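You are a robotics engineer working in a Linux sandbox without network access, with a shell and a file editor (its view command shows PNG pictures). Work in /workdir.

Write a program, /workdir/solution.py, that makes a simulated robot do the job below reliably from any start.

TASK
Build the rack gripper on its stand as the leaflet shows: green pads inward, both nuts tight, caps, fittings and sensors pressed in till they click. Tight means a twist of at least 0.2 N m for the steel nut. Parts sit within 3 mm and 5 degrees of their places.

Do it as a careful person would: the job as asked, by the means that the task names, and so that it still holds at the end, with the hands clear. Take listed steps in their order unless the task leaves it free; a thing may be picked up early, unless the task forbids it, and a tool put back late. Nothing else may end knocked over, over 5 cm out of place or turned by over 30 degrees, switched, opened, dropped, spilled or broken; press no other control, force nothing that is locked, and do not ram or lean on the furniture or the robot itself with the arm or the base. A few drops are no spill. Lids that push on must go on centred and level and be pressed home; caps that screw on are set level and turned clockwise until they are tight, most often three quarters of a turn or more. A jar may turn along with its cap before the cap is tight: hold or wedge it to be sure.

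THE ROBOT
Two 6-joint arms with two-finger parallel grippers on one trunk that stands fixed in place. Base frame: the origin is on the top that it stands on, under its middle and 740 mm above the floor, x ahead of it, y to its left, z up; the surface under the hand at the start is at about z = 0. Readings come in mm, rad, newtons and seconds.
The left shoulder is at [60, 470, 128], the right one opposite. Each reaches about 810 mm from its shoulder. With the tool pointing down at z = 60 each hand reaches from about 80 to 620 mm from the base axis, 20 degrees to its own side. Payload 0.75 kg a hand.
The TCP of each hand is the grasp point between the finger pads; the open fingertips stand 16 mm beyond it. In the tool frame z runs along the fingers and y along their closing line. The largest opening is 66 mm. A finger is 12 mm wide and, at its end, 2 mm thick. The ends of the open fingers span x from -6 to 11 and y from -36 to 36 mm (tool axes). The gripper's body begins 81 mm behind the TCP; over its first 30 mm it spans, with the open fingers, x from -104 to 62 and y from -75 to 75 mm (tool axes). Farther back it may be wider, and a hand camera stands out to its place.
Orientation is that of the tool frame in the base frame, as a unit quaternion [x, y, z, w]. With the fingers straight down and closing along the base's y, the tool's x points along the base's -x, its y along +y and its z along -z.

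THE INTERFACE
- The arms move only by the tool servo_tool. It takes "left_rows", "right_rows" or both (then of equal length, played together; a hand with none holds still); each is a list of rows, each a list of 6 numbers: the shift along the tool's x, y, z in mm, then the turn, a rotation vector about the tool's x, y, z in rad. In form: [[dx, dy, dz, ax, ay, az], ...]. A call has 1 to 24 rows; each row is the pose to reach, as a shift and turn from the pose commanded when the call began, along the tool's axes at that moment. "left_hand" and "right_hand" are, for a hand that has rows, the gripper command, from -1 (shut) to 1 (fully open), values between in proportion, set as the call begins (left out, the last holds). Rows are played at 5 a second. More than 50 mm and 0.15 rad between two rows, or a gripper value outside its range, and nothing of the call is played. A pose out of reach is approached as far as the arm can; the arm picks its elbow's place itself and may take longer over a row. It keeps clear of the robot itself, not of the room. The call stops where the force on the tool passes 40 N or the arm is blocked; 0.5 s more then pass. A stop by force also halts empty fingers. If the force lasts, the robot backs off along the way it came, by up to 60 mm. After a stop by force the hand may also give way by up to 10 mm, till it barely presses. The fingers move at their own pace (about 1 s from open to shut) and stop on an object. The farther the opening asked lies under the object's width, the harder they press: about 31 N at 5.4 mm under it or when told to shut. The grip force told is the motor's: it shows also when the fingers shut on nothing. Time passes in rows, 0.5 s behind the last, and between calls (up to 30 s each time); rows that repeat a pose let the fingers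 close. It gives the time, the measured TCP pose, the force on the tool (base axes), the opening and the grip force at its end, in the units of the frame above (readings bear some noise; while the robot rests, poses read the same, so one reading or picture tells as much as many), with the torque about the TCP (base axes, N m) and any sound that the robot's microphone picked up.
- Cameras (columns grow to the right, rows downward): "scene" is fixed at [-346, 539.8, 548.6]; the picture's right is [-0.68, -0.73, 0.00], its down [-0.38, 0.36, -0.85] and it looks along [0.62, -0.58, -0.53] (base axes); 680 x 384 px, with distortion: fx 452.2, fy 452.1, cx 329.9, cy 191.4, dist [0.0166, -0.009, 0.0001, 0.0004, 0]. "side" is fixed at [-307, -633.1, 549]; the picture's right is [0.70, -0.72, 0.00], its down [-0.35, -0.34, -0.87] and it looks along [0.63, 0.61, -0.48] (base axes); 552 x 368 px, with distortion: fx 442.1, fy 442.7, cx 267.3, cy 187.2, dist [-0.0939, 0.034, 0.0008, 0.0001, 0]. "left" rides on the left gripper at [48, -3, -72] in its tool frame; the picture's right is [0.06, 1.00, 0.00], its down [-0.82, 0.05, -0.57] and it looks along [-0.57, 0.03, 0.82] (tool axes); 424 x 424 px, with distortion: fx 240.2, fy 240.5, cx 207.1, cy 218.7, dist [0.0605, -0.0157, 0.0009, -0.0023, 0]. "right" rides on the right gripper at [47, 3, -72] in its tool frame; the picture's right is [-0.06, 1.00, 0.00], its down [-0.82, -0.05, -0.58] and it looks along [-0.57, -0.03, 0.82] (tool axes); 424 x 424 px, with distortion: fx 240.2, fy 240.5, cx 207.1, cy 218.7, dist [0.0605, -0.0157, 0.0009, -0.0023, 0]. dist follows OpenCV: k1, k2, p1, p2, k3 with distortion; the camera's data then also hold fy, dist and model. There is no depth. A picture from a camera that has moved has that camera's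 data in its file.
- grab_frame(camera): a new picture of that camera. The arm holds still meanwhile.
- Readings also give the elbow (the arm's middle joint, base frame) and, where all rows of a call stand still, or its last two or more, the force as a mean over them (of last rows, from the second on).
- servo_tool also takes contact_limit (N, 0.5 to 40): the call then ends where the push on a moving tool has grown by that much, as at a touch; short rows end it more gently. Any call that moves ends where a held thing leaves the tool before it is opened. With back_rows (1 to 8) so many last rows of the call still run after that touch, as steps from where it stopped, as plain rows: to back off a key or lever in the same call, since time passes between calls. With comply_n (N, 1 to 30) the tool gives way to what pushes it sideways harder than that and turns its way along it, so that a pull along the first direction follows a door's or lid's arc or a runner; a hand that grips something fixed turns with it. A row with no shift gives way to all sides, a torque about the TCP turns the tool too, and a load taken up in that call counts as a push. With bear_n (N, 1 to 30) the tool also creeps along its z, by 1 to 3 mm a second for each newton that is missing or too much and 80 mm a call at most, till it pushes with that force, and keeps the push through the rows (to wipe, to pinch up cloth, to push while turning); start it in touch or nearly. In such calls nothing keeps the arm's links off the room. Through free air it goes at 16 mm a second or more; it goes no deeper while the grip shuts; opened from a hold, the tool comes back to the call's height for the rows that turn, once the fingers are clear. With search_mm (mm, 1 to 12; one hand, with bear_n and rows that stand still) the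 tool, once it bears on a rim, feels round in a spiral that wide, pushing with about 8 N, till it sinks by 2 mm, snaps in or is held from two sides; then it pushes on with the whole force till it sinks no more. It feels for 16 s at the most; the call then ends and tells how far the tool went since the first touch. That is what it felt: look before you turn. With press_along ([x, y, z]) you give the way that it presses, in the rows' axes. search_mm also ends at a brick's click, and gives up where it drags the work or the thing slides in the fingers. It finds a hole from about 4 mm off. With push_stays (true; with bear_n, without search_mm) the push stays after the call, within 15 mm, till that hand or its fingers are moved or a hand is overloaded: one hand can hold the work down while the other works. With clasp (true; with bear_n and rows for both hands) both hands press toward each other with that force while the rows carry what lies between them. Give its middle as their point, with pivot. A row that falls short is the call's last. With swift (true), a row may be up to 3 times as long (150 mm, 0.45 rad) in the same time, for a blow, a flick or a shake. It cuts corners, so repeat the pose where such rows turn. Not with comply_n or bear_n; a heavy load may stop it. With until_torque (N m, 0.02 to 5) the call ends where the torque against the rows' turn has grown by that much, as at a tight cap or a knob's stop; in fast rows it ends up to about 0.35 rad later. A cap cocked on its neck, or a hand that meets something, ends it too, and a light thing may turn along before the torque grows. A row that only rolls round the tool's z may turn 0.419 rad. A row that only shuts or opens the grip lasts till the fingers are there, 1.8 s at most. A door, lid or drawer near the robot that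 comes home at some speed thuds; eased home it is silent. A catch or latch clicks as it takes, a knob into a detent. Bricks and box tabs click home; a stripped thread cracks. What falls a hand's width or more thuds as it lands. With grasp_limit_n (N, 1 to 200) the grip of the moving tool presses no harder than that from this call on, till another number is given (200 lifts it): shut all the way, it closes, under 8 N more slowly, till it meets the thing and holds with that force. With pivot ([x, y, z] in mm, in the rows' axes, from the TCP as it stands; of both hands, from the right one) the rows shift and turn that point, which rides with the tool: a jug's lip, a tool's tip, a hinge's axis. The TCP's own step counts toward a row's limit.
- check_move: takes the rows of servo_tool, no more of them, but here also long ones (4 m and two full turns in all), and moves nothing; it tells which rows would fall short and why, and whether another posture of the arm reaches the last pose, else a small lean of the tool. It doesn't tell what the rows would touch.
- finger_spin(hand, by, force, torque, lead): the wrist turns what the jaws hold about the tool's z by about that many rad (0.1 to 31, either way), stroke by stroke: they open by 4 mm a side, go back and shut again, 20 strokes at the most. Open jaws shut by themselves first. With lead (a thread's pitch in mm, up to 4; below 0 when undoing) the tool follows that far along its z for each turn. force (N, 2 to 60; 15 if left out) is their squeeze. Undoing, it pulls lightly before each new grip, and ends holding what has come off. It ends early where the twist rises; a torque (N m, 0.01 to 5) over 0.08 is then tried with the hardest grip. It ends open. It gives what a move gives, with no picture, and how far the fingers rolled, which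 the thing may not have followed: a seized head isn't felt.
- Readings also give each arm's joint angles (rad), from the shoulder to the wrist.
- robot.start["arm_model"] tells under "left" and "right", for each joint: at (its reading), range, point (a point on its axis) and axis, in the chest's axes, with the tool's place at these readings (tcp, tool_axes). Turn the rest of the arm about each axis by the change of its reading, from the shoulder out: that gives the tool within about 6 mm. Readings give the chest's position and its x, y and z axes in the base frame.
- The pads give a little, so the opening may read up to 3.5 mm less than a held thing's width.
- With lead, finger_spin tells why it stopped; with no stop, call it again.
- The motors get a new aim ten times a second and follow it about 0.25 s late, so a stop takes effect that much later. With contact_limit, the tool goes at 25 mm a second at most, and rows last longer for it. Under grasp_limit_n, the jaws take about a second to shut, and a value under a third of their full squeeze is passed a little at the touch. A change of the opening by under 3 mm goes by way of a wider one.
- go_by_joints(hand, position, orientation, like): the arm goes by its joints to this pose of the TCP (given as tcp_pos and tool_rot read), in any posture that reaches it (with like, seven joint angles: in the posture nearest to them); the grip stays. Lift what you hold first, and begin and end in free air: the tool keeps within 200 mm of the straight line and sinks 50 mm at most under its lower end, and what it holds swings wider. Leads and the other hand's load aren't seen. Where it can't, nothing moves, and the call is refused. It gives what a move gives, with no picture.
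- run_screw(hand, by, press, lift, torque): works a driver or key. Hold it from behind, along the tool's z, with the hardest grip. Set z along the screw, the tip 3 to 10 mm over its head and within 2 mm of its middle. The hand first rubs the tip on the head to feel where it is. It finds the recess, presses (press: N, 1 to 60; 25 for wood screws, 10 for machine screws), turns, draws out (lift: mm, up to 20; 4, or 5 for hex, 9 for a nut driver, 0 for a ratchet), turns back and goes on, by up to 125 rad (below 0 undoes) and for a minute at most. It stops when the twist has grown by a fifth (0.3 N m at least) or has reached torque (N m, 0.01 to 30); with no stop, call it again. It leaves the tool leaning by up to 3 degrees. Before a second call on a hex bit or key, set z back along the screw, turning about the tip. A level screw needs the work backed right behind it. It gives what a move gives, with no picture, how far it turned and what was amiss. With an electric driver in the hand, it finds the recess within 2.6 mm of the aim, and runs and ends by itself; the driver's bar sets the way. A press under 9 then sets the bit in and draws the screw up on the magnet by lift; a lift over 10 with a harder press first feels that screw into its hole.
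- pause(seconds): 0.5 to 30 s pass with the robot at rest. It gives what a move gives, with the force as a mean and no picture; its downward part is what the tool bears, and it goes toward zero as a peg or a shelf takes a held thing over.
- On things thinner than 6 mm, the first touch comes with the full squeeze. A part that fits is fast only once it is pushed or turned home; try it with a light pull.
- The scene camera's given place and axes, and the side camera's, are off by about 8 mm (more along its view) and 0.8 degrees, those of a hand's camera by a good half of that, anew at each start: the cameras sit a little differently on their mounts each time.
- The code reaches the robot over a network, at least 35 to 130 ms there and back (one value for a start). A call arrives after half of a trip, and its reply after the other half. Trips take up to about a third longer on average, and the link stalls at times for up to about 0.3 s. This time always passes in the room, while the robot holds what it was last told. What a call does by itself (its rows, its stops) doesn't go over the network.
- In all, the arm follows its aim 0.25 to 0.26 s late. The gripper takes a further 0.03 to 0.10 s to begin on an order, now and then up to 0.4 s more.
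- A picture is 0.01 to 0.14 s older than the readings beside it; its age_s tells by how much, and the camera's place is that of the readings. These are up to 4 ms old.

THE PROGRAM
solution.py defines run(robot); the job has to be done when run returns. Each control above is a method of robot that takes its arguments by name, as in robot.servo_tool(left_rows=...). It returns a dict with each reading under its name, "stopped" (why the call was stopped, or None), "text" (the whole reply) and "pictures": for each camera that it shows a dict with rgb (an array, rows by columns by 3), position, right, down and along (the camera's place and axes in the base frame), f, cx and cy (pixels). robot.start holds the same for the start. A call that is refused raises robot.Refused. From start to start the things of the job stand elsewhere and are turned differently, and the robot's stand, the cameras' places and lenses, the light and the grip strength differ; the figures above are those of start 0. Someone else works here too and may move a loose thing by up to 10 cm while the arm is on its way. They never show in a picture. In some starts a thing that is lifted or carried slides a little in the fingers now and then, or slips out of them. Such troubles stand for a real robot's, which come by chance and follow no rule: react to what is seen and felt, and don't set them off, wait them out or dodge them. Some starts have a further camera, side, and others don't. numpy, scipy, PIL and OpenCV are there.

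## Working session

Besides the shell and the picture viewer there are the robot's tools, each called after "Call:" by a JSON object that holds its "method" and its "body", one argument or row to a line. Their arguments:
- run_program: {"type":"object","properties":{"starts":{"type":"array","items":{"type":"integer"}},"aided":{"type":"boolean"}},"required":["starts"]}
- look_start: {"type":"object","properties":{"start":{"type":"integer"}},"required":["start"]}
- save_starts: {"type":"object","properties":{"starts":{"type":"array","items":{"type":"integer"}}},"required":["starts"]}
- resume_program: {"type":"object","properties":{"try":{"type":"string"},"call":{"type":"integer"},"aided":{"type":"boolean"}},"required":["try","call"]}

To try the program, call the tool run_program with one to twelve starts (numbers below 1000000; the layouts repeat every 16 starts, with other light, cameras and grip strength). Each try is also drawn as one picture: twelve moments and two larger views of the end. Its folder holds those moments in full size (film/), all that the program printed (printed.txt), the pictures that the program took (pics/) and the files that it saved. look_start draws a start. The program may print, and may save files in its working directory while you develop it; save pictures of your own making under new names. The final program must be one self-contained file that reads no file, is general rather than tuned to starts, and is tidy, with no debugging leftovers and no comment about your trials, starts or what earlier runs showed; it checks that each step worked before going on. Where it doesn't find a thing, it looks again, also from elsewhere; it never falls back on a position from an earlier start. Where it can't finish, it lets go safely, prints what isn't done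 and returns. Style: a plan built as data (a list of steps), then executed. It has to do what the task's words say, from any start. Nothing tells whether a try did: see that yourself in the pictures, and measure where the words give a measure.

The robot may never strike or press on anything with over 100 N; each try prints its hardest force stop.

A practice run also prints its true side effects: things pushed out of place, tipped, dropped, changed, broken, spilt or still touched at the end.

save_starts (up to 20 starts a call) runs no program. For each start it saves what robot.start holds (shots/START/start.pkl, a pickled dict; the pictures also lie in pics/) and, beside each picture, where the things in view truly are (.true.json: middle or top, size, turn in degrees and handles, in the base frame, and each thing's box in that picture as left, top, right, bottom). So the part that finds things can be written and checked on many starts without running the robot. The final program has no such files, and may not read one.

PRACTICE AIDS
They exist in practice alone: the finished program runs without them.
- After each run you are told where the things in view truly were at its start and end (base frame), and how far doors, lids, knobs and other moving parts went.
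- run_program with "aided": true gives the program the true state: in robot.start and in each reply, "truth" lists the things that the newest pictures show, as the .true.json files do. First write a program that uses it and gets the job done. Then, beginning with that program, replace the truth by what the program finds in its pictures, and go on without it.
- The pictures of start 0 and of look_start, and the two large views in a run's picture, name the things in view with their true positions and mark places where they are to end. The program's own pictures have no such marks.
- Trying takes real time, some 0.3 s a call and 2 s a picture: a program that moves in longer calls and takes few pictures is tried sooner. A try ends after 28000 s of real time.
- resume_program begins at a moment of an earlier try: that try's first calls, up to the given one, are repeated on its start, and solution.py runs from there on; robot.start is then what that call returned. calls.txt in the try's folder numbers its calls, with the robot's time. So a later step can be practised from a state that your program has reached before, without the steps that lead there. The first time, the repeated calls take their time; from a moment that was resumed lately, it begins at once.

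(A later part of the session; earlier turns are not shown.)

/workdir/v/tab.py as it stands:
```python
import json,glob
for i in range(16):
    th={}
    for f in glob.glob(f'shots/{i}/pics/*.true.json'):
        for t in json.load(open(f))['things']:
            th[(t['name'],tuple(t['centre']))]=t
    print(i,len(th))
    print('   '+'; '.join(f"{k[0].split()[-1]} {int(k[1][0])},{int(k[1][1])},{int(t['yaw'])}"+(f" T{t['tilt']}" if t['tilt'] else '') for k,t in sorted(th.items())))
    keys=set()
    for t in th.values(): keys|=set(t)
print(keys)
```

```bash
cd /workdir/dev; cat room.py bench.py grasp.py
```

```text
# ---------------------------------------------------------------- room for the hands

MAST_FOOT = Shape([rod(106, 0, 52), rod(80, 52, 115)], step=50)
MAST = Shape([rod(44, 0, 480)], step=50)
ARM_FOOT = Shape([rod(250, 0, 22), rod(125, 22, 85), rod(100, 85, 190), box(-205, -60, -55, 55, 0, 65)], step=50)
LEAFLET = Shape([box(0, 3, -210, 210, 0, 297)], step=12)
LEAFLET_FOOT = Shape([box(0, 200, -210, 210, 0, 4), box(120, 160, -210, 210, 0, 190)], step=50)
HOLDER = Shape([slab(136, 32, 0, 18)], step=4)


def skin(low, high, step):
    """Points on the faces of a box."""
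    axes = [np.linspace(a, b, int(np.ceil((b - a) / step)) + 1) for a, b in zip(low, high)]
    points = np.stack(np.meshgrid(*axes), -1).reshape(-1, 3)
    return points[((points == low) | (points == high)).any(1)]


def finger_skin():
    levels = np.array([[16.3, -2, 10, 2.2], [10, -5, 11, 4.5], [-2, -8, 14, 9.5], [-40, -21, 24, 19], [-52, -25, 29, 19], [-81, -25, 29, 19]])
    rings = []
    for z in np.r_[16.3:-10:-3.5, -14:-82:-7]:
        x0, x1, thick = (np.interp(-z, -levels[:, 0], levels[:, k]) for k in (1, 2, 3))
        inner = np.interp(-z, (-16, 50), (0, 5.5))
        rings.append(skin((x0, inner, z), (x1, max(thick, inner), z), 5 if z > -10 else 10))
    return np.concatenate(rings)


FINGER_SKIN = finger_skin()
PALM_SKIN = np.concatenate([skin((-25, -75, -112), (25, 75, -72), 13), skin((-104, -28, -135), (-25, 28, -84), 14),
                            skin((30, -15, -100), (62, 15, -62), 11), skin((-36, -36, -235), (36, 36, -112), 24)])


def hand_skin(opening):
    return np.concatenate(both_fingers(FINGER_SKIN, opening) + [PALM_SKIN])


def raised(frame, height):
    return pose((0, 0, height)) @ frame


def clearance(points, bodies, enough=30.0):
    """The least distance of the points from the bodies, each a shape and its frame."""
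    for shape, frame in bodies:
        local = carry(inverse(frame), points)
        near = local[((local > shape.low - enough) & (local < shape.high + enough)).all(1)]
        if len(near):
            enough = min(enough, shape.gap(near).min())
    return enough


def swept(points, height):
    return np.concatenate([points + (0, 0, z) for z in np.linspace(0, height, int(height // 16) + 2)])


# ---------------------------------------------------------------- the bench

def about_pads(held, covariance):
    """A covariance given at the finger pads, as that of a part held in this frame."""
    moves = adjoint(inverse(held) @ pose(PAD))
    return moves @ covariance @ moves.T


class Bench:
    """What is known of the table: the arms, the stand, the parts and whatever is in the way."""

    def __init__(self, robot):
        self.robot = robot
        self.arms = [Arm(robot, side) for side in ("left", "right")]
        self.tracker = Tracker(self.arms)
        self.finger_views = {arm: 0 for arm in self.arms}
        self.loose, self.built = [], {}
        self.fixtures = [(MAST_FOOT, pose()), (MAST, pose((5, 0, 110), about("y", -19.8)))]
        self.fixtures += [(ARM_FOOT, upright(*arm.shoulder[:2])) for arm in self.arms]

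    def resting(self):
        return [thing for thing in self.loose + list(self.built.values()) if thing.carrier is None]

    def bodies(self, without=None):
        return self.fixtures + [(thing.kind.shape, thing.frame) for thing in self.resting() if thing is not without]

    def set_stand(self, frame):
        self.built["stand"] = Thing(STAND)
        self.tracker.put(self.built["stand"], frame, spread((40, 40, 0.2), (0.05, 0.05, 6)))
        self.fixtures += [(LEAFLET, frame @ upright(0, -175, 0, -90) @ pose(rotation=about("y", 30))), (HOLDER, frame @ upright(-205, -55))]

    def shoot(self, arm):
        shot = Shot(arm, arm.picture())
        self.tracker.moved(arm)
        if arm.load is None and self.finger_views[arm] < 4:
            self.finger_views[arm] += self.tracker.learn_mount(shot)
        return shot

    def screens(self, shot, thing):
        """The bodies that may hide a thing in a picture, with their frames in the camera."""
        back, held = inverse(shot.camera), shot.arm.load
        place = thing.frame if thing.carrier is None else shot.arm.tool(shot.joints) @ thing.frame
        near = [(other.kind.shape, back @ other.frame, -0.3) for other in self.resting()
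                if other is not thing and norm(other.frame[:2, 3] - place[:2, 3]) < 170]
        return near + ([(held.kind.shape, inverse(shot.arm.mount) @ held.frame, 1.0)] if held not in (None, thing) else [])

    def find(self, shot, thing, slack=0.0):
        seen, _, covariance = self.tracker.expect(shot, thing)
        return shot.locate(thing.kind.shape, seen, covariance + slack, self.screens(shot, thing), thing.kind.coarse)

    def sight(self, shot, thing, least=0.42, slack=None):
        """Matches a thing where it is expected, or within some slack of that, and learns from it if it is there."""
        match = self.find(shot, thing)
        if slack is not None and match.score < 0.7:
            wider = self.find(shot, thing, slack)
            if wider.score > max(match.score + 0.1, least):
                self.tracker.loosen(thing, slack)
                match = wider
        if match.score < least or match.count < 25:
            return False
        self.tracker.learn(shot, thing, match)
        return True

    def sight_load(self, shot):
        """Matches the part in the hand, which may have slid in the fingers."""
        part = shot.arm.load
        self.tracker.loosen(part, about_pads(part.frame, spread((0.1, 0.05, 0.15), (0.05, 0.15, 0.05))))
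        slack = spread((1.5, 0.3, 4), (1, 4, 1)) if part.kind.repeats else spread((0.5, 0.1, 4), 0.5)
        return self.sight(shot, part, 0.3, about_pads(part.frame, slack))

    def route(self, arm, goal):
        """Joint angles to pass on the way to a tool frame, the lowest way that keeps clear of everything."""
        start, bodies = arm.tool(), self.bodies()
        points = hand_skin(arm.opening)[::2]
        if arm.load:
            points = np.r_[points, carry(arm.load.frame, arm.load.kind.coarse.points)]
        best = (-1.0, None)
        for lift in (0, 25, 50, 80, 120, 160, 200):
            for detour in (False, True):
                level = max(start[2, 3], goal[2, 3]) + lift
                corners = [arm.solve(arm.drawn_in(raised(frame, level - frame[2, 3]))) for frame in (start, goal)]
                if detour:
                    middle = arm.tool(np.mean(corners, 0))
                    middle[:2, 3] += 0.4 * ((250, 0.6 * arm.shoulder[1]) - middle[:2, 3])
                    corners.insert(1, arm.solve(arm.drawn_in(raised(middle, level - middle[2, 3]))))
                path = np.concatenate([np.linspace(a, b, int(np.abs(a - b).max() / 0.05) + 2) for a, b in zip(corners, corners[1:])])
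                cloud = np.concatenate([carry(arm.tool(q), points) for q in path])
                room = min(clearance(cloud, bodies, 35), cloud[:, 2].min() - 60)
                best = max(best, (room, corners), key=lambda way: way[0]) if best[1] else (room, corners)
                if room > 28:
                    return corners
        return best[1]

    def travel(self, arm, goal, opening=None):
        for other in self.arms:
            if other is not arm and not other.parked:
                self.park(other)
        self.move(arm, goal, opening)

    def move(self, arm, goal, opening=None):
        """Goes up, across and down to a tool frame."""
        goal = arm.drawn_in(goal)
        (top, *corners), end = self.route(arm, goal), arm.solve(goal)
        corners = arm.line(arm.tool(), arm.tool(top)) + corners + arm.line(arm.tool(corners[-1]), goal)
        last = next((q for q in corners[::-1] + [arm.joints] if np.abs(end - q).max() > 0.01), end)
        rows = arm.rows(corners[:-1] + [end - arm.lag(end, np.sign(end - last))], 30 if arm.load else 46)
        arm.parked = False
        if not arm.play(rows + rows[-1:], opening):
            raise Trouble(f"the {arm.side} arm was stopped on its way")

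    def park(self, arm):
        outward = np.sign(arm.shoulder[1])
        self.move(arm, pose((250, 400 * outward, 270), tool_down(-20 * outward)))
        arm.parked = True


# ---------------------------------------------------------------- choosing a grasp

HOVER = 45.0


def grasp_frame(kind, yaw, lean):
    """The tool's frame in that of a part; a leaning tool grips higher, so that its tips come no lower."""
    rise = 5 * (np.cos(np.radians(lean)) - 1) + 7 * abs(np.sin(np.radians(lean)))
    pad = PAD * (0, 1, 1) if kind is NUT else PAD
    return pose(kind.pinch + (0, 0, rise), tool_down(yaw, lean)) @ pose(-pad)


def turned(frame, kind):
    """The frames that look the same as this one for a kind of part."""
    return [frame @ upright(0, 0, 0, yaw) for yaw in np.arange(0, 360, 360 / (kind.repeats or 24))]


def opening_for(kind, spare):
    return min(kind.width + spare, FULL_OPENING)


def awkwardness(arm, tool, rise, opening, bodies):
    """A cost of working at a tool frame and so many mm above it; infinite if the hand cannot get there."""
    if not (arm.reaches(tool) and arm.reaches(raised(tool, rise))):
        return np.inf
    fingers = np.concatenate(both_fingers(FINGER_SKIN, opening))
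    tips = clearance(swept(carry(tool, fingers[fingers[:, 2] > 0]), rise), bodies, 8)
    hand = clearance(swept(carry(tool, np.r_[fingers[fingers[:, 2] <= 0], PALM_SKIN]), rise + 20), bodies, 16)
    if tips < 0.8 or hand < 2:
        return np.inf
    q = arm.solve(raised(tool, rise))
    return 2 / tips + 12 / hand + 4 * max(0.8 - q[2], 0) + 4 * max(abs(q[5]) - 2.5, 0) + 4 * max(0.6 - q[4], 0)


class Transfer:
    """A way to carry a part: the arm, its tool in the part's frame, and the frames of the part at both ends."""

    def __init__(self, cost, arm, part, grasp, turn_at_start, end):
        self.cost, self.arm, self.part, self.grasp, self.turn_at_start, self.end = cost, arm, part, grasp, turn_at_start, end


def transfers(bench, part, ends, rise, leans, arms=None):
    """The ways to carry a part to one of these frames, coming down there from so many mm above."""
    kind, bodies, ways = part.kind, bench.bodies(part), []
    for arm in arms or bench.arms:
        for lean in leans:
            for yaw in (0, 180) if kind.repeats == 1 else (0,):
                grasp = grasp_frame(kind, yaw, lean)
                if clearance(carry(grasp, PALM_SKIN), [(kind.shape, pose())]) < 4:
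                    continue
                cost, start = min(((awkwardness(arm, frame @ grasp, 15, opening_for(kind, 16), bodies), frame)
                                   for frame in turned(part.frame, kind)), key=lambda way: way[0])
                if cost < np.inf:
                    more, end = min(((awkwardness(arm, frame @ grasp, rise, opening_for(kind, 8), bodies), frame)
                                     for frame in ends), key=lambda way: way[0])
                    ways.append(Transfer(cost + more + (lean / 12) ** 2, arm, part, grasp, inverse(part.frame) @ start, end))
    return sorted((way for way in ways if way.cost < np.inf), key=lambda way: way.cost)
```

```bash
cd /workdir/dev; cat work.py dbg.py x4.py go.sh sh.sh sv.py crop.py env.py x3.py
```

```text
# ---------------------------------------------------------------- picking and placing

LYING = spread((1.0, 1.0, 0.2), (0.05, 0.05, 1.0))
SEATED = spread((0.5, 0.5, 0.3), (0.3, 0.3, 0.6))


class Lost(Trouble):
    """A part is not where it was thought to be."""


def downward(arm):
    return (-arm.tool()[2, :3]).tolist()


def pick(bench, way):
    arm, part, kind = way.arm, way.part, way.part.kind
    goal = lambda height: raised(part.frame @ way.turn_at_start @ way.grasp, height)
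    above = min(kind.height - kind.pinch[2], 16) + 10
    bench.travel(arm, goal(above + HOVER), opening_for(kind, 16))
    bench.tracker.loosen(part, LYING)
    for heights in ((above + 10, above + 3), (above - 2, above / 2, 2, 0)):
        if not bench.sight(bench.shoot(arm), part, 0.35):
            raise Lost(f"the {kind.name} is not where it was")
        for height in heights:
            arm.step(goal(height))
    say('pick miss', arm.settle(goal(0), within=(1.5, 1.3, 1.5), tries=3))
    bench.sight(bench.shoot(arm), part, 0.35)
    held = inverse(arm.tool()) @ part.frame @ way.turn_at_start
    arm.play([arm.aim] * 6, 0)
    if not -4 < arm.opening - kind.width < 2:
        raise Trouble(f"the {kind.name} was not gripped")
    slip = difference(pose(PAD), held @ way.grasp @ pose(PAD))
    held = nudge(pose(PAD), slip * (1, 0, 1, 0, 1, 0)) @ pose(-PAD) @ inverse(way.grasp)
    bench.tracker.put(part, held, about_pads(held, spread((0.6, 0.3, 0.8), (0.6, 1.0, 0.6))), carrier=arm)
    arm.load = part
    arm.step(raised(arm.tool(), 30), stride=8)
    if not bench.sight_load(bench.shoot(arm)):
        raise Trouble(f"the {kind.name} is not in the hand")


class Placing:
    """Brings the part in a hand onto a seat that is given from a base."""

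    def __init__(self, bench, arm, base, seat):
        self.bench, self.arm, self.part, self.base, self.seat = bench, arm, arm.load, base, seat

    def goal(self, height):
        return raised(self.base.frame @ self.seat, height) @ inverse(self.part.frame)

    def point(self):
        return carry(self.part.frame, self.part.kind.pinch * (1, 1, 0))

    def height(self):
        return (carry(self.arm.tool(), self.point()) - carry(self.goal(0), self.point()))[2]

    def look(self):
        shot = self.bench.shoot(self.arm)
        if not self.bench.sight_load(shot):
            raise Trouble(f"the {self.part.kind.name} is not in the hand")
        guides = [self.bench.built[name] for name in ("stand", "housing") if name in self.bench.built]
        return sum(self.bench.sight(shot, thing) for thing in guides + [self.base] * (self.base not in guides))

    def align(self, height):
        """Comes down to a height over the seat in steps, which keeps the joints sliding one way, and looks in between."""
        self.bench.travel(self.arm, self.goal(height + 32))
        for attempt in range(4):
            for heights in ((18, 12), (8, 5, 2.5, 0)):
                self.look()
                for above in heights:
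                    self.arm.step(self.goal(height + above), self.point())
            miss = self.arm.miss(self.goal(height), self.point())
            say('align miss', miss)
            if (miss < (1.0 + 0.3 * attempt, 4.0, 1.5)).all():
                break
            self.arm.step(self.goal(height + 28), self.point())

    def push(self, force, rows=3, **options):
        self.arm.play([self.arm.aim] * rows, bear_n=force, press_along=downward(self.arm), **options)
        self.arm.aim = self.arm.joints.copy()
        say('push at', round(self.height(), 1), self.arm.miss(self.goal(0), self.point()))

    def insert(self, entry, force):
        for _ in range(4):
            self.push(force, search_mm=4)
            if self.height() < 2:
                break

    def let_go(self, doubt=SEATED):
        arm, part = self.arm, self.part
        arm.play([arm.aim] * 3, opening_for(part.kind, 8))
        arm.load = None
        self.bench.tracker.put(part, self.seat, doubt, base=self.base)
        arm.play(arm.rows(arm.line(arm.tool(), raised(arm.tool(), 50)), 12))
        arm.renew_aim()


def ends_for(base, step):
    return turned(base.frame @ step.seat, step.kind)


def fetch(bench, step):
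    """Picks up a part for a step; gives the arm that holds it and the frame that it shall have in the end."""
    base = bench.built[step.base]
    parts = [part for part in bench.loose if part.kind is step.kind]
    ways = [way for part in parts for way in transfers(bench, part, ends_for(base, step), step.entry + 8, (0, 10, -10, 20, -20))]
    if not ways:
        raise Trouble("no way")
    way = min(ways, key=lambda way: way.cost)
    say('way', way.arm.side, way.cost, 'lean', tilt_of(way.grasp @ pose(rotation=DOWN)), 'yaw', yaw_of(way.end @ way.grasp @ pose(rotation=DOWN)))
    seat = inverse(base.frame) @ way.end
    pick(bench, way)
    return Placing(bench, way.arm, base, seat)


def mount(bench, step):
    placing = fetch(bench, step)
    placing.align(step.entry + 2)
    checkpoint(bench, 'aligned ' + step.name)
    placing.insert(step.entry, step.force)
    placing.let_go()
    bench.loose.remove(placing.part)
    bench.built[step.name] = placing.part
    placing.bench.sight(bench.shoot(placing.arm), placing.part)


# ---------------------------------------------------------------- the plan

class Step:
    """A part that goes on a seat of a base, which it starts to enter so many mm above, pushed home with a force."""

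    def __init__(self, name, kind, base, seat, entry, force=12):
        self.name, self.kind, self.base, self.seat, self.entry, self.force = name, kind, base, seat, entry, force


ENDS = (("left", -1), ("right", 1))
PLAN = ([Step("wrist plate", PLATE, "stand", upright(0, 0, 34), 46),
         Step("housing", HOUSING, "stand", upright(0, 0, 44, 180), 36),
         Step("pinion", PINION, "housing", upright(0, 0, 6), 9)]
        + [Step(f"{end} jaw", JAW, "housing", upright(23.5 * k, 0, 6, 90 - 90 * k), 12) for end, k in ENDS]
        + [Step("cover", COVER, "stand", upright(0, 0, 62), 18)]
        + [Step(f"{end} nut", NUT, "stand", upright(-28 * k, 0, 70), 10) for end, k in ENDS]
        + [Step(f"{end} finger", FINGER, f"{end} jaw", upright(45, 0, 21.5), 19.5) for end, _ in ENDS]
        + [Step(f"{end} cap", CAP, f"{end} jaw", upright(36.5, 0, 31.5), 9.5, 25) for end, _ in ENDS]
        + [Step(f"{end} fitting", FITTING, "housing", upright(70 * k, -42, 4), 8.5, 25) for end, k in ENDS]
        + [Step(f"{end} sensor", SENSOR, "housing", upright(70 * k, 42, 1.5), 11, 25) for end, k in ENDS])


import pickle, time
np.set_printoptions(precision=2, suppress=True, linewidth=170)
def note(tag, arm=None, **kw):
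    e = dict(tag=tag, **kw)
    if arm is not None: e.update(side=arm.side, q=arm.joints.copy(), aim=arm.aim.copy(), F=arm.force, M=arm.torque, opening=arm.opening, time=arm.reply['time'], text=tail(arm.reply), truth=arm.reply.get('truth'), tool=arm.tool(), n=getattr(arm.robot, 'n', 0))
    with open('log.pkl', 'ab') as f: pickle.dump(e, f)
def say(*a):
    with open('say.txt', 'a') as f: print(*a, file=f)
class Counted:
    def __init__(s, robot): s.r = robot; s.n = 0; s.start = robot.start; s.Refused = robot.Refused; s.last = robot.start
    def __getattr__(s, name):
        f = getattr(s.r, name)
        def call(**kw):
            s.n += 1; rep = f(**kw)
            if 'time' in rep: s.last = rep
            if 'truth' in rep: s.truth = rep['truth']
            return rep
        return call
NAMES = {'wrist plate': 'PLATE', 'gripper housing': 'HOUSING', 'brass pinion': 'PINION', 'gripper cover': 'COVER', 'toothed jaw': 'JAW', 'gripper finger': 'FINGER', 'steel nut': 'NUT', 'finger cap': 'CAP', 'air fitting': 'FITTING', 'jaw sensor': 'SENSOR'}
def consts(): return {k: v for k, v in globals().items() if k.isupper() and isinstance(v, (Kind, Shape))}
def dump(obj, f):
    table = {id(v): k for k, v in consts().items()}
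    class P(pickle.Pickler):
        def persistent_id(s, o):
            if isinstance(o, Counted): return ('robot',)
            if isinstance(o, type) and o.__name__ in globals() and globals()[o.__name__] is o: return ('name', o.__name__)
            if id(o) in table: return ('name', table[id(o)])
    P(f).dump(obj)
def load(f, robot=None):
    class U(pickle.Unpickler):
        def persistent_load(s, p): return robot if p[0] == 'robot' else globals()[p[1]]
    return U(f).load()
def checkpoint(bench, name):
    with open(f'cp_{bench.robot.n}.pkl', 'wb') as f: dump((bench.robot.n, bench), f)
    say('== checkpoint', name, 'call', bench.robot.n, 'time', bench.robot.last['time'])
def restore(robot, path):
    n, bench = load(open(path, 'rb'), robot); robot.n = n
    for a in bench.arms:
        if not hasattr(a, 'sag'): a.sag = np.array([0, 0, 1.5e-3, 0, 2.5e-3, 0])
    return bench
def tail(reply): return ' | '.join(l for l in reply['text'].split('\n') if not l.startswith(('left_', 'right_', 'chest', 'time', 'truth', 'left joints', 'right joints')))[:500]
_play = Arm.play
def play(self, rows, opening=None, **o):
    q0, a0 = self.joints.copy(), self.aim.copy(); ok = _play(self, rows, opening, **o)
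    o = {k: v for k, v in o.items() if 'rows' not in k}
    note('play', self, q0=q0, aim0=a0, rows=np.array(rows), options=o, ok=ok)
    say(f' {self.robot.n} {self.side[0]} rows {len(rows)}', '' if opening is None else f'open {opening:.0f}', {k: v for k, v in o.items() if k != 'press_along'} or '', 'pad', np.round(carry(self.tool(), PAD), 1), 'lag', np.round((self.joints - self.aim) * 1e3).astype(int), 'F', self.force, f'w {self.opening}', tail(self.reply))
    return ok
Arm.play = play
_picture = Arm.picture
def picture(self):
    pic = _picture(self); self.robot.pic = pic; note('pic', self, pic=pic, mount=self.mount, truth2=getattr(self.robot, 'truth', None)); return pic
Arm.picture = picture
_find = Bench.find
def find(self, shot, thing, slack=0.0):
    seen = self.tracker.expect(shot, thing)[0]; m = _find(self, shot, thing, slack); d = difference(seen, m.frame)
    scr = self.screens(shot, thing)
    note('match', n=self.robot.n, kind=thing.kind.name, frame=m.frame, seen=seen, score=m.score, count=m.count, held=thing.carrier is not None, pixels=shot.edges(thing.kind.shape, m.frame, scr)[1].astype(np.float32), screens=[([k for k, v in consts().items() if getattr(v, 'shape', v) is s][0], f, g) for s, f, g in scr], free=np.packbits(shot.free))
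    if m.count: say(f'   {self.robot.n} see {thing.kind.name}{" held" if thing.carrier else ""}{" wide" * (np.ndim(slack) > 0)} {m.score:.2f} n{m.count}', np.round(d[:3], 1), np.round(np.degrees(d[3:]), 1))
    return m
Bench.find = find
LOOKOUTS = {"left": ((280, 80, 280, 0, 0), (390, 170, 260, -125, 0), (280, 230, 280, -80, 10), (260, 60, 170, 10, 0), (330, 140, 160, -100, 0), (400, 60, 170, -175, -10)),
            "right": ((290, -70, 280, 0, 0), (380, -130, 260, 120, 0), (250, -150, 280, 70, 10), (250, -20, 170, 30, 10), (330, -70, 160, 100, 0), (380, -30, 170, 160, -10))}
def find_stand(shot):
    back = inverse(shot.camera)
    starts = sorted((shot.slide(STAND.shape, back @ upright(x, y, 0, yaw), 28) for x in range(220, 441, 55) for y in range(-110, 131, 60) for yaw in (82, 86, 90, 94, 98)), key=lambda s: -s[0])
    return max((shot.match(STAND.shape, s[1], spread(15, 4), reaches=(8, 4, 2, 2)) for s in starts[:4]), key=lambda m: m.score * min(m.count, 200))
def aided_start(robot):
    b = Bench(robot)
    for t in robot.start['truth']['things'] if isinstance(robot.start['truth'], dict) else robot.start['truth']:
        p = Thing(globals()[NAMES[t['name']]]); b.tracker.put(p, upright(*t['centre'][:2], 0, t['yaw']), spread((3, 3, .2), (.05, .05, 2))); b.loose.append(p)
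    say(len(b.loose))
    for a in b.arms:
        for x, y, z, yaw, lean in LOOKOUTS[a.side]:
            b.travel(a, pose((x, y, z), tool_down(yaw, lean))); sh = b.shoot(a)
            if 'stand' not in b.built:
                W = sh.camera @ find_stand(sh).frame; b.set_stand(upright(W[0, 3], W[1, 3], 0, yaw_of(W)))
            b.sight(sh, b.built['stand'])
            for p in b.loose:
                if p.kind.width > 30: b.sight(sh, p, .5)
        say(a.side, np.degrees(a.offsets), b.built['stand'].frame[:3, 3])
    checkpoint(b, 'cal')
    return b
def reseed(b, kind):
    b.robot.grab_frame(camera='scene'); ts = b.robot.truth; ts = ts['things'] if isinstance(ts, dict) else ts
    for t in ts:
        if NAMES.get(t['name']) and globals()[NAMES[t['name']]] is kind and t['centre'][2] < 45:
            mine = [p for p in b.loose if p.kind is kind]
            if min(norm(p.frame[:2, 3] - t['centre'][:2]) for p in mine) > 5:
                others = [u['centre'][:2] for u in ts if u['name'] == t['name']]
                p = max(mine, key=lambda p: min(norm(p.frame[:2, 3] - o) for o in others))
                b.tracker.put(p, upright(*t['centre'][:2], 0, t['yaw']), spread((3, 3, .2), (.05, .05, 2))); say('reseed', t)
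def run(robot):
    robot = Counted(robot)
    b = restore(robot, RESUME) if RESUME else aided_start(robot)
    for step in PLAN[:UPTO]:
        if step.name not in b.built:
            say('#####', step.name)
            try: mount(b, step)
            except Lost: reseed(b, step.kind); mount(b, step)
            checkpoint(b, step.name)
#!/bin/sh
# go.sh RESUME UPTO [extra modules]
cd /workdir/dev; r=$1; u=$2; shift; shift
if [ "$r" = - ]; then echo "RESUME=None; UPTO=$u" > cfg.py; else echo "RESUME='/workdir/runs/$r'; UPTO=$u" > cfg.py; fi
./mk.sh core shape view parts arm calib room bench grasp work dbg cfg x4 "$@"
#!/bin/sh
# sh.sh run [from-pattern] : compact log without plain moves
f=$(ls -d /workdir/runs/$1* | head -1)/say.txt
sed -n "/${2:-.}/,\$p" $f | grep -v "rows [0-9]*   pad .* w [0-9.]* $" | sed 's/ lag \[[^]]*\]//; s/the commanded pose is now the measured one//; s/the [a-z]* tool went since the first touch/went/; s/stopped in row [0-9]* ([a-z]* hand)//' | cut -c1-${3:-210}
# sv.py run n1 n2 ... : pictures with matches; options: -z zoom crop around the finger tips, -r raw
exec(open('/workdir/dev/env.py').read())
args=[a for a in sys.argv[1:] if not a.startswith('-')]; opts=[a for a in sys.argv[1:] if a.startswith('-')]
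run=glob.glob('/workdir/runs/'+args[0]+'*')[0]; L=readlog(run+'/log.pkl'); ims=[]; labs=[]
pics=[e for e in L if e['tag']=='pic']
want=[pics[-int(a[1:])]['n'] if a[0]=='l' else int(a) for a in args[1:]]
for n in want:
    p=[e for e in pics if e['n']==n][0]; v=View(p['pic']); sc=4 if '-z' in opts else 2 if len(want)<=2 else 1.25
    a=cv2.resize(np.clip(v.rgb,0,255).astype(np.uint8)[:,:,::-1],None,fx=sc,fy=sc,interpolation=cv2.INTER_CUBIC)
    if '-g' in opts: a=(255*(a/255.)**0.6).astype(np.uint8)
    if '-r' not in opts:
        for k,m in enumerate(e for e in L if e['tag']=='match' and e['n']==n):
            for u in m['pixels']: cv2.circle(a,tuple(np.round((u+0.5)*sc-0.5).astype(int)),1 if sc>=2 else 0,[(0,255,0),(255,0,255),(0,255,255),(0,0,255),(255,255,0)][k%5],-1)
    if '-z' in opts: a=a[90*4:240*4,132*4:282*4]
    ims.append(np.ascontiguousarray(a[::-1,::-1])); labs.append(n)
grid(ims,'/workdir/v/o.png',2 if len(ims) in (2,4) else min(3,len(ims)),labs)
# crop.py run n1 n2 ... : zoom on the last match of each picture, raw and overlaid
exec(open('/workdir/dev/env.py').read())
ims=[];labs=[]
for spec in sys.argv[1:]:
    r,n,*k=spec.split(':'); n=int(n); L=readlog(glob.glob('/workdir/runs/'+r+'*')[0]+'/log.pkl')
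    p=[e for e in L if e['tag']=='pic' and e['n']==n][0]; v=View(p['pic']); m=[e for e in L if e['tag']=='match' and e['n']==n and e['count'] and (not k or e['kind'].startswith(k[0]))][-1 if k else 0]
    uv=m['pixels']; c=(uv.max(0)+uv.min(0))/2; h=(uv.max(0)-uv.min(0)).max()/2+16; sc=360/(2*h)
    M=np.array([[-sc,0,180+sc*c[0]],[0,-sc,180+sc*c[1]]]); a=cv2.warpAffine((255*(np.clip(v.rgb,0,255)/255)**.7).astype(np.uint8)[:,:,::-1],M,(360,360),flags=cv2.INTER_CUBIC); b=a.copy()
    for u in uv: cv2.circle(b,tuple(np.round(M@np.r_[u,1]).astype(int)),1,(0,255,0),-1)
    ims.append(np.vstack([a,b])); labs.append(f"{spec} {m['score']:.2f}")
grid(ims,'/workdir/v/o.png',min(len(ims),5),labs)
import os, pickle, time, json, glob, sys
os.environ.setdefault('OPENBLAS_NUM_THREADS','1')
for _f in ('core','shape','view','parts','arm','calib','room','bench','grasp','work'): exec(open(f'/workdir/dev/{_f}.py').read())
np.set_printoptions(precision=2,suppress=True,linewidth=170)
def campose(p):
    R=np.array([p['right'],p['down'],p['along']],float).T; u,s,vt=np.linalg.svd(R); return pose(p['position'],u@vt)
def roughmask(v,side,g=8):
    m=np.zeros(v.free.shape,np.uint8)
    a={'left':[[(128,165),(132,200),(30,424),(0,424),(0,200)],[(283,172),(279,206),(360,424),(424,424),(424,216)]],
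       'right':[[(120,160),(125,192),(25,424),(0,424),(0,198)],[(290,152),(286,194),(375,424),(424,424),(424,200)]]}[side]
    for q in a: cv2.fillPoly(m,[np.array(q)],1)
    v.free&=cv2.dilate(m,np.ones((2*g+1,2*g+1),np.uint8))==0
def draw(v,items,sc=2,flip=True):
    a=cv2.resize(np.clip(v.rgb,0,255).astype(np.uint8)[:,:,::-1],None,fx=sc,fy=sc,interpolation=cv2.INTER_CUBIC)
    for k,it in enumerate(items):
        _,uv,n=v.edges(*it)
        for u in uv: cv2.circle(a,tuple(np.round((u+0.5)*sc-0.5).astype(int)),1 if sc>=2 else 0,[(0,255,0),(255,0,255),(0,255,255),(0,0,255),(255,255,0)][k%5],-1)
    return np.ascontiguousarray(a[::-1,::-1]) if flip else a
def grid(ims,out,cols=3,labels=None):
    H=max(a.shape[0] for a in ims);W=max(a.shape[1] for a in ims); rows=(len(ims)+cols-1)//cols
    M=np.zeros((H*rows,W*cols,3),np.uint8)
    for i,a in enumerate(ims):
        a=np.ascontiguousarray(a)
        if labels is not None: cv2.putText(a,str(labels[i]),(3,14),0,0.5,(0,255,255),1)
        M[i//cols*H:i//cols*H+a.shape[0],i%cols*W:i%cols*W+a.shape[1]]=a
    cv2.imwrite(out,M)
def readlog(path):
    out=[]
    with open(path,'rb') as f:
        while True:
            try: out.append(pickle.load(f))
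            except EOFError: return out
PARK = {"left": pose((230, 420, 290), tool_down(-20)), "right": pose((230, -420, 290), tool_down(20))}
LOOKOUTS = {"left": ((280, 80, 280, 0, 0), (420, 200, 280, 0, 0), (390, 170, 260, -125, 0), (130, 190, 290, -160, 0), (280, 230, 280, -80, 10), (150, 210, 290, 0, 0), (290, 330, 290, 20, 0)),
            "right": ((290, -70, 280, 0, 0), (400, -200, 290, 0, 0), (470, -370, 290, 0, 10), (380, -130, 260, 120, 0), (110, -180, 290, 170, 0), (250, -150, 280, 70, 10), (170, -220, 290, 0, 0), (280, -370, 290, 0, 0))}
def run(robot):
    arms = {s: Arm(robot, s) for s in ('left', 'right')}
    note('start', start=robot.start)
    a = arms['right']; a.play(a.rows([a.solve(PARK['right'])]))
    for side, a in arms.items():
        for x, y, z, yaw, lean in LOOKOUTS[side]:
            T = pose((x, y, z), tool_down(yaw, lean)); q = a.solve(T)
            ok = a.play(a.rows([q]) + [q]); pic = a.picture(); note('survey', a, pic=pic)
            if not ok or not a.reaches(T): print('not ok', side, x, y, q, a.reply['text'][-300:])
        a.play(a.rows([a.solve(PARK[side])]))
    for cam in ('scene', 'side'):
        if cam in robot.start['pictures']: note(cam, pic=robot.grab_frame(camera=cam)['pictures'][cam])
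    print(a.reply['time'])
```

View /workdir/start0/pics/000_scene.png

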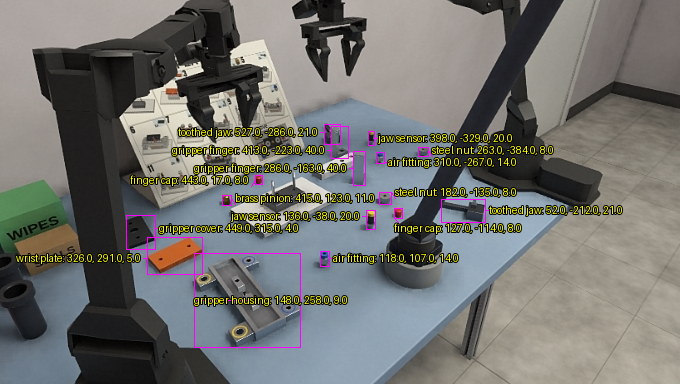

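```bash
cd /workdir; ls v | head -80; cat dev/mk.sh; python3 v/tab.py | head -40; sh dev/sh.sh 014 "##### left jaw" 170 | head -70
```

```text
a.png
a0.png
a16.png
a32.png
b.png
c.png
cal0.pkl
cal16.pkl
cal32.pkl
close0.pkl
geo.py
left.png
lm.py
m.py
mont.py
o.png
right.png
scene.png
scenes0.png
scenes1.png
scenes2.png
scenes3.png
stand.pkl
tab.py
#!/bin/sh
cd /workdir/dev; out=/workdir/solution.py; : > $out
for f in "$@"; do cat $f.py >> $out; done; python3 -m py_compile $out && wc -l $out
0 16
   fitting 118,107,63; fitting 310,-267,-112; pinion 415,123,45; cap 127,-114,-100; cap 443,17,-137; cover 449,315,-9; finger 286,-163,125; finger 413,-223,84; housing 148,258,-8; sensor 136,-38,119; sensor 398,-329,-81; nut 182,-135,-54; nut 263,-384,-147; jaw 52,-212,-155; jaw 527,-286,154; plate 326,291,90
1 16
   fitting 387,-281,0; fitting 430,54,41; pinion 539,-247,172; cap 428,-284,-141; cap 458,0,82; cover 389,223,-45; finger 105,-277,-139; finger 445,-158,89; housing 140,273,130; sensor 303,-414,-31; sensor 415,-94,58; nut 98,-40,60; nut 437,-428,15; jaw 176,41,-73; jaw 230,-183,-104; plate 302,368,-97
2 16
   fitting 426,-146,148; fitting 483,-258,-172; pinion 294,-299,29; cap 71,-173,54; cap 214,-402,59; cover 147,150,168; finger 421,-94,146; finger 504,-366,45; housing 339,365,-94; sensor 344,-305,145; sensor 384,-357,-100; nut 347,-429,-141; nut 619,-238,83; jaw 198,-138,82; jaw 280,-170,-74; plate 474,345,-64
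3 16
   fitting 230,-236,152; fitting 487,-181,-8; pinion 80,-139,50; cap 254,31,-148; cap 296,121,-91; cover 422,343,-73; finger 344,-486,-3; finger 455,-349,-163; housing 273,263,56; sensor 307,-381,99; sensor 508,6,27; nut 160,-336,-165; nut 384,-362,124; jaw 218,-92,-58; jaw 324,-217,-105; plate 452,205,47
4 16
   fitting 395,199,-30; fitting 553,-346,-30; pinion 421,-182,99; cap 184,-9,-97; cap 413,-288,-3; cover 311,202,-146; finger 425,-19,93; finger 449,-354,1; housing 108,278,70; sensor 411,-129,-173; sensor 481,-297,-114; nut 137,-348,136; nut 273,-437,45; jaw 170,-214,27; jaw 296,-249,-94; plate 431,164,-92
5 16
   fitting 181,43,-50; fitting 290,-120,-34; pinion 165,-51,-13; cap 234,-111,95; cap 256,-316,-123; cover 420,228,-134; finger 377,-386,94; finger 542,-176,-73; housing 259,330,-78; sensor 306,-255,-12; sensor 411,-240,-11; nut 146,-288,109; nut 620,-187,-159; jaw 110,-76,90; jaw 488,-334,147; plate 438,96,-94
6 16
   fitting 67,39,-126; fitting 363,22,-160; pinion 166,9,96; cap 368,-53,-115; cap 406,-195,123; cover 289,364,-80; finger 229,-387,89; finger 234,-267,86; housing 37,307,98; sensor 453,-253,19; sensor 568,-257,83; nut 123,-229,98; nut 134,-344,87; jaw 231,-146,-99; jaw 336,-311,90; plate 374,110,91
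7 16
   fitting 396,-393,176; fitting 495,-36,-79; pinion 270,-156,-77; cap 261,-218,-9; cap 676,-279,55; cover 398,318,174; finger 343,-179,-94; finger 458,-431,-101; housing 233,186,91; sensor 139,-208,87; sensor 477,-129,71; nut 299,-278,-49; nut 506,-342,-73; jaw 263,-391,111; jaw 570,-263,159; plate 378,239,-170
8 16
   fitting 116,-213,-28; fitting 477,61,61; pinion 337,-251,167; cap 516,66,-155; cap 672,-326,-60; cover 490,299,-9; finger 168,-112,-169; finger 511,-489,167; housing 169,254,-35; sensor 529,-300,-93; sensor 605,-319,46; nut 168,-330,-57; nut 267,-233,8; jaw 180,27,90; jaw 395,-456,39; plate 405,176,-119
9 16
   fitting 412,86,175; fitting 436,-103,157; pinion 311,-101,108; cap 200,-282,-26; cap 276,186,94; cover 392,368,92; finger 190,-84,113; finger 407,-360,71; housing 122,249,-46; sensor 365,-291,-11; sensor 428,-203,23; nut 162,-380,-152; nut 267,-116,50; jaw 107,-221,38; jaw 233,-372,104; plate 359,252,-77
10 16
   fitting 98,-140,-3; fitting 414,-199,6; pinion 481,-213,26; cap 366,10,95; cap 459,-310,133; cover 272,391,148; finger 135,-203,-102; finger 233,-150,9; housing 35,160,152; sensor 314,-275,144; sensor 358,110,-69; nut 43,-281,-1; nut 456,-264,-43; jaw -13,-99,169; jaw 320,-416,-172; plate 230,243,137
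11 16
   fitting 118,-239,-129; fitting 430,-79,-107; pinion 174,-52,23; cap 201,165,14; cap 285,-145,-60; cover 419,343,44; finger 421,-15,21; finger 431,127,0; housing 200,293,-171; sensor 271,-221,-153; sensor 408,-327,172; nut 207,-327,125; nut 214,2,-96; jaw 492,-382,-44; jaw 592,-264,158; plate 430,229,-133
12 16
   fitting 353,-211,136; fitting 456,102,123; pinion 601,-342,166; cap 248,-76,-138; cap 310,-154,155; cover 446,160,5; finger 277,-341,91; finger 483,-320,-87; housing 152,208,126; sensor 278,-117,70; sensor 481,-16,-148; nut 307,-413,156; nut 512,-152,72; jaw 78,-286,47; jaw 210,-219,49; plate 345,173,-81
13 16
   fitting 264,-108,112; fitting 478,-17,103; pinion 302,-321,-62; cap 405,-432,106; cap 422,-311,22; cover 475,-30,-82; finger 488,-334,-136; finger 520,-262,151; housing 280,212,144; sensor 177,-150,17; sensor 518,-440,161; nut 133,-308,-53; nut 220,-304,-78; jaw 286,-230,75; jaw 313,-464,156; plate 353,353,177
14 16
   fitting 273,-151,-158; fitting 338,-390,-179; pinion 113,-58,169; cap 402,-55,54; cap 527,-249,-176; cover 365,421,134; finger 367,-297,48; finger 430,-177,68; housing 156,287,33; sensor 408,-363,22; sensor 483,-204,155; nut 46,-330,-7; nut 444,-261,-10; jaw 44,-120,-81; jaw 256,-240,-38; plate 415,220,23
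15 16
   fitting 87,-334,139; fitting 536,-301,2; pinion 174,-260,-48; cap 470,-103,66; cap 594,-352,109; cover 399,156,-161; finger 452,-340,29; finger 617,-394,178; housing 165,300,-171; sensor 258,-334,-16; sensor 307,149,-155; nut 236,-176,-86; nut 396,-406,-2; jaw 49,-125,76; jaw 340,-197,-97; plate 123,31,79
{'foot_top_z', 'yaw', 'tilt', 'name', 'box', 'centre', 'size'}
##### left jaw
way right 5.949892666437815 lean 19.999999999999993 yaw -90.12573790511487
 141 r rows 12 open 53  pad [  20.  -230.8   86. ] F [0.1 1.5 5.5] w 52.9 
   143 see jaw 0.57 n252 [-1.2 -0.6  0.4] [ 0.1  0.3 -0.2]
   147 see jaw 0.56 n257 [-0.2 -0.  -0.7] [ 0.2 -0.1 -0.2]
pick miss [1.39 2.98 0.51]
   156 see jaw 0.52 n257 [-0.5  0.3  0.8] [0.1 0.1 0. ]
 157 r rows 6 open 0  pad [  21.  -225.3   17.1] F [-1.4 -4.8  2.4] w 36.1 
   160 see jaw held 0.58 n240 [-0.4  0.4  0.8] [0.4 0.5 0. ]
   160 see jaw held wide 0.61 n240 [0.1 0.1 1.8] [-0.  -0.  -0.2]
   163 see jaw held 0.56 n240 [ 0.  -0.1  0.5] [-0.1 -0.2 -0. ]
   163 see jaw held wide 0.57 n240 [ 0.1 -0.1  0.8] [-0.5 -0.4 -0.1]
   163 see stand 0.61 n78 [1.1 0.3 1.2] [ 0.1 -0.1  0.1]
   163 see housing 0.71 n656 [-1.  -0.6  0.6] [ 0.  -0.   0.2]
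   167 see jaw held 0.58 n240 [ 0.  -0.   0.2] [-0.1 -0.1 -0. ]
   167 see jaw held wide 0.58 n240 [ 0.1 -0.1  0.4] [-0.3 -0.3 -0.1]
   167 see stand 0.60 n92 [-0.1 -0.  -0. ] [0.  0.1 0.1]
   167 see housing 0.73 n764 [-0.6 -0.5  0.2] [-0.   0.1  0.1]
align miss [1.31 0.98 0.27]
   174 see jaw held 0.58 n240 [ 0.  -0.   0.2] [-0.  -0.1 -0. ]
   174 see jaw held wide 0.58 n240 [ 0.  -0.1  0.3] [-0.2 -0.2 -0.1]
   174 see stand 0.63 n82 [-0.2 -0.5  0.1] [ 0.  -0.  -0.1]
   174 see housing 0.73 n687 [-0.5 -0.3  0.1] [0. 0. 0.]
   178 see jaw held 0.57 n240 [ 0.  -0.1  0. ] [-0.1 -0.1  0. ]
   178 see jaw held wide 0.57 n240 [ 0.  -0.1  0.1] [-0.3 -0.1  0. ]
   178 see stand 0.65 n91 [-0.1  0.   0.2] [0. 0. 0.]
   178 see housing 0.72 n713 [-0.3 -0.3  0.1] [-0.   0.   0.1]
align miss [1.   2.9  0.57]
== checkpoint aligned left jaw call 182 time 276.6
 183 r rows 3  {'bear_n': 12, 'search_mm': 4} pad [313.8  98.5  69.8] F [ -5.2 -20.2   9.5] w 36.1 went: [-1.1, 0.4, -0.5]
push at 2.6 [1.76 2.6  1.98]
 184 r rows 3  {'bear_n': 12, 'search_mm': 4} pad [313.1 100.5  69.4] F [ 1.7 -4.2 11.3] w 36.1 went: [-0.7, 2.0, -0.4]
push at 2.2 [3.96 2.17 2.63]
 185 r rows 3  {'bear_n': 12, 'search_mm': 4} pad [313.   98.8  69.8] F [ 6.3  3.7 11.2] w 36.1 went: [-0.3, -1.8, 0.4]
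push at 2.6 [2.3  2.58 2.17]
 186 r rows 3  {'bear_n': 12, 'search_mm': 4} pad [313.3  93.5  69.9] F [ -2.4 -19.3   9.8] w 36.3 went: [0.1, -5.1, 0.1]
push at 2.7 [3.61 2.69 2.42]
 187 r rows 3 open 45  pad [312.9  95.1  69.8] F [ 0.8 -9.8 10.6] w 44.6 
   191 see jaw 0.48 n242 [ 2.1 -0.   0.2] [ 0.  -0.4  1.3]
== checkpoint left jaw call 191 time 350.5
##### right jaw
way right 2.926470588235297 lean 0.0 yaw 89.93739472402793
 192 r rows 12 open 53  pad [ 494.6 -270.6   69. ] F [13.8  7.3  0.2] w 53.4 
   194 see jaw 0.49 n291 [2.  0.7 2.1] [ 0.2  0.2 -0.1]
   198 see jaw 0.43 n293 [-0.1  0.1 -0. ] [0.2 0.  0.1]
pick miss [0.23 0.59 0.17]
   204 see jaw 0.42 n292 [0.1 0.2 0.3] [0.1 0.1 0.2]
 205 r rows 6 open 0  pad [ 497.6 -273.7   17.2] F [5.  2.2 7.9] w 36.1 
   208 see jaw held 0.48 n274 [ 0.2 -0.1  0. ] [-0.  -0.6  0.4]
   208 see jaw held wide 0.49 n274 [ 0.1 -0.3  0.9] [-0.2  0.   0.6]
   211 see jaw held 0.44 n274 [ 0.2 -0.1  0.4] [0.  0.3 0. ]
   211 see jaw held wide 0.48 n275 [ 0.1 -0.2  1.1] [0.1 0.9 0.2]
   211 see stand 0.84 n139 [-0.4 -0.2 -0.3] [ 0.1 -0.  -0.1]
   211 see housing 0.39 n588 [-0.1 -0.6  0.1] [ 0.1 -0.   0.2]
   215 see jaw held 0.40 n274 [ 0.1 -0.1  0.2] [-0.   0.2  0. ]
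   215 see jaw held wide 0.41 n275 [ 0.  -0.2  0.9] [-0.2  0.6  0.1]
   215 see stand 0.64 n117 [-0.   0.2  0.2] [ 0.1 -0.1  0.1]
   215 see housing 0.31 n703 [-0.1 -0.3  0. ] [ 0. -0.  0.]
align miss [0.9  1.06 0.21]
== checkpoint aligned right jaw call 219 time 384.9
 220 r rows 3  {'bear_n': 12, 'search_mm': 4} pad [315.8 -18.7  68.9] F [ -9.7 -18.5  11.6] w 36.1 went: [0.3, -3.7, -0.3]
push at 0.8 [3.17 0.75 1.21]
 221 r rows 3 open 45  pad [318.9 -17.8  68.2] F [ -5.6 -15.6   8.5] w 45.3 
   225 see jaw 0.51 n246 [ 2.   1.2 -0.1] [ 0.1 -0.5 -0.7]
== checkpoint right jaw call 225 time 407.8
##### cover
way left 2.2931814398519204 lean 0.0 yaw -89.97733253923012
 227 l rows 11 open 66  pad [450.  319.4  64.9] F [ 2.4 -1.3  5.2] w 66.0 
   229 see cover 0.85 n201 [-0.6 -2.3 -0.2] [-0.2  0.1 -0.1]
   233 see cover 0.82 n202 [-0.1 -0.6  0.2] [-0.  -0.   0.1]
```

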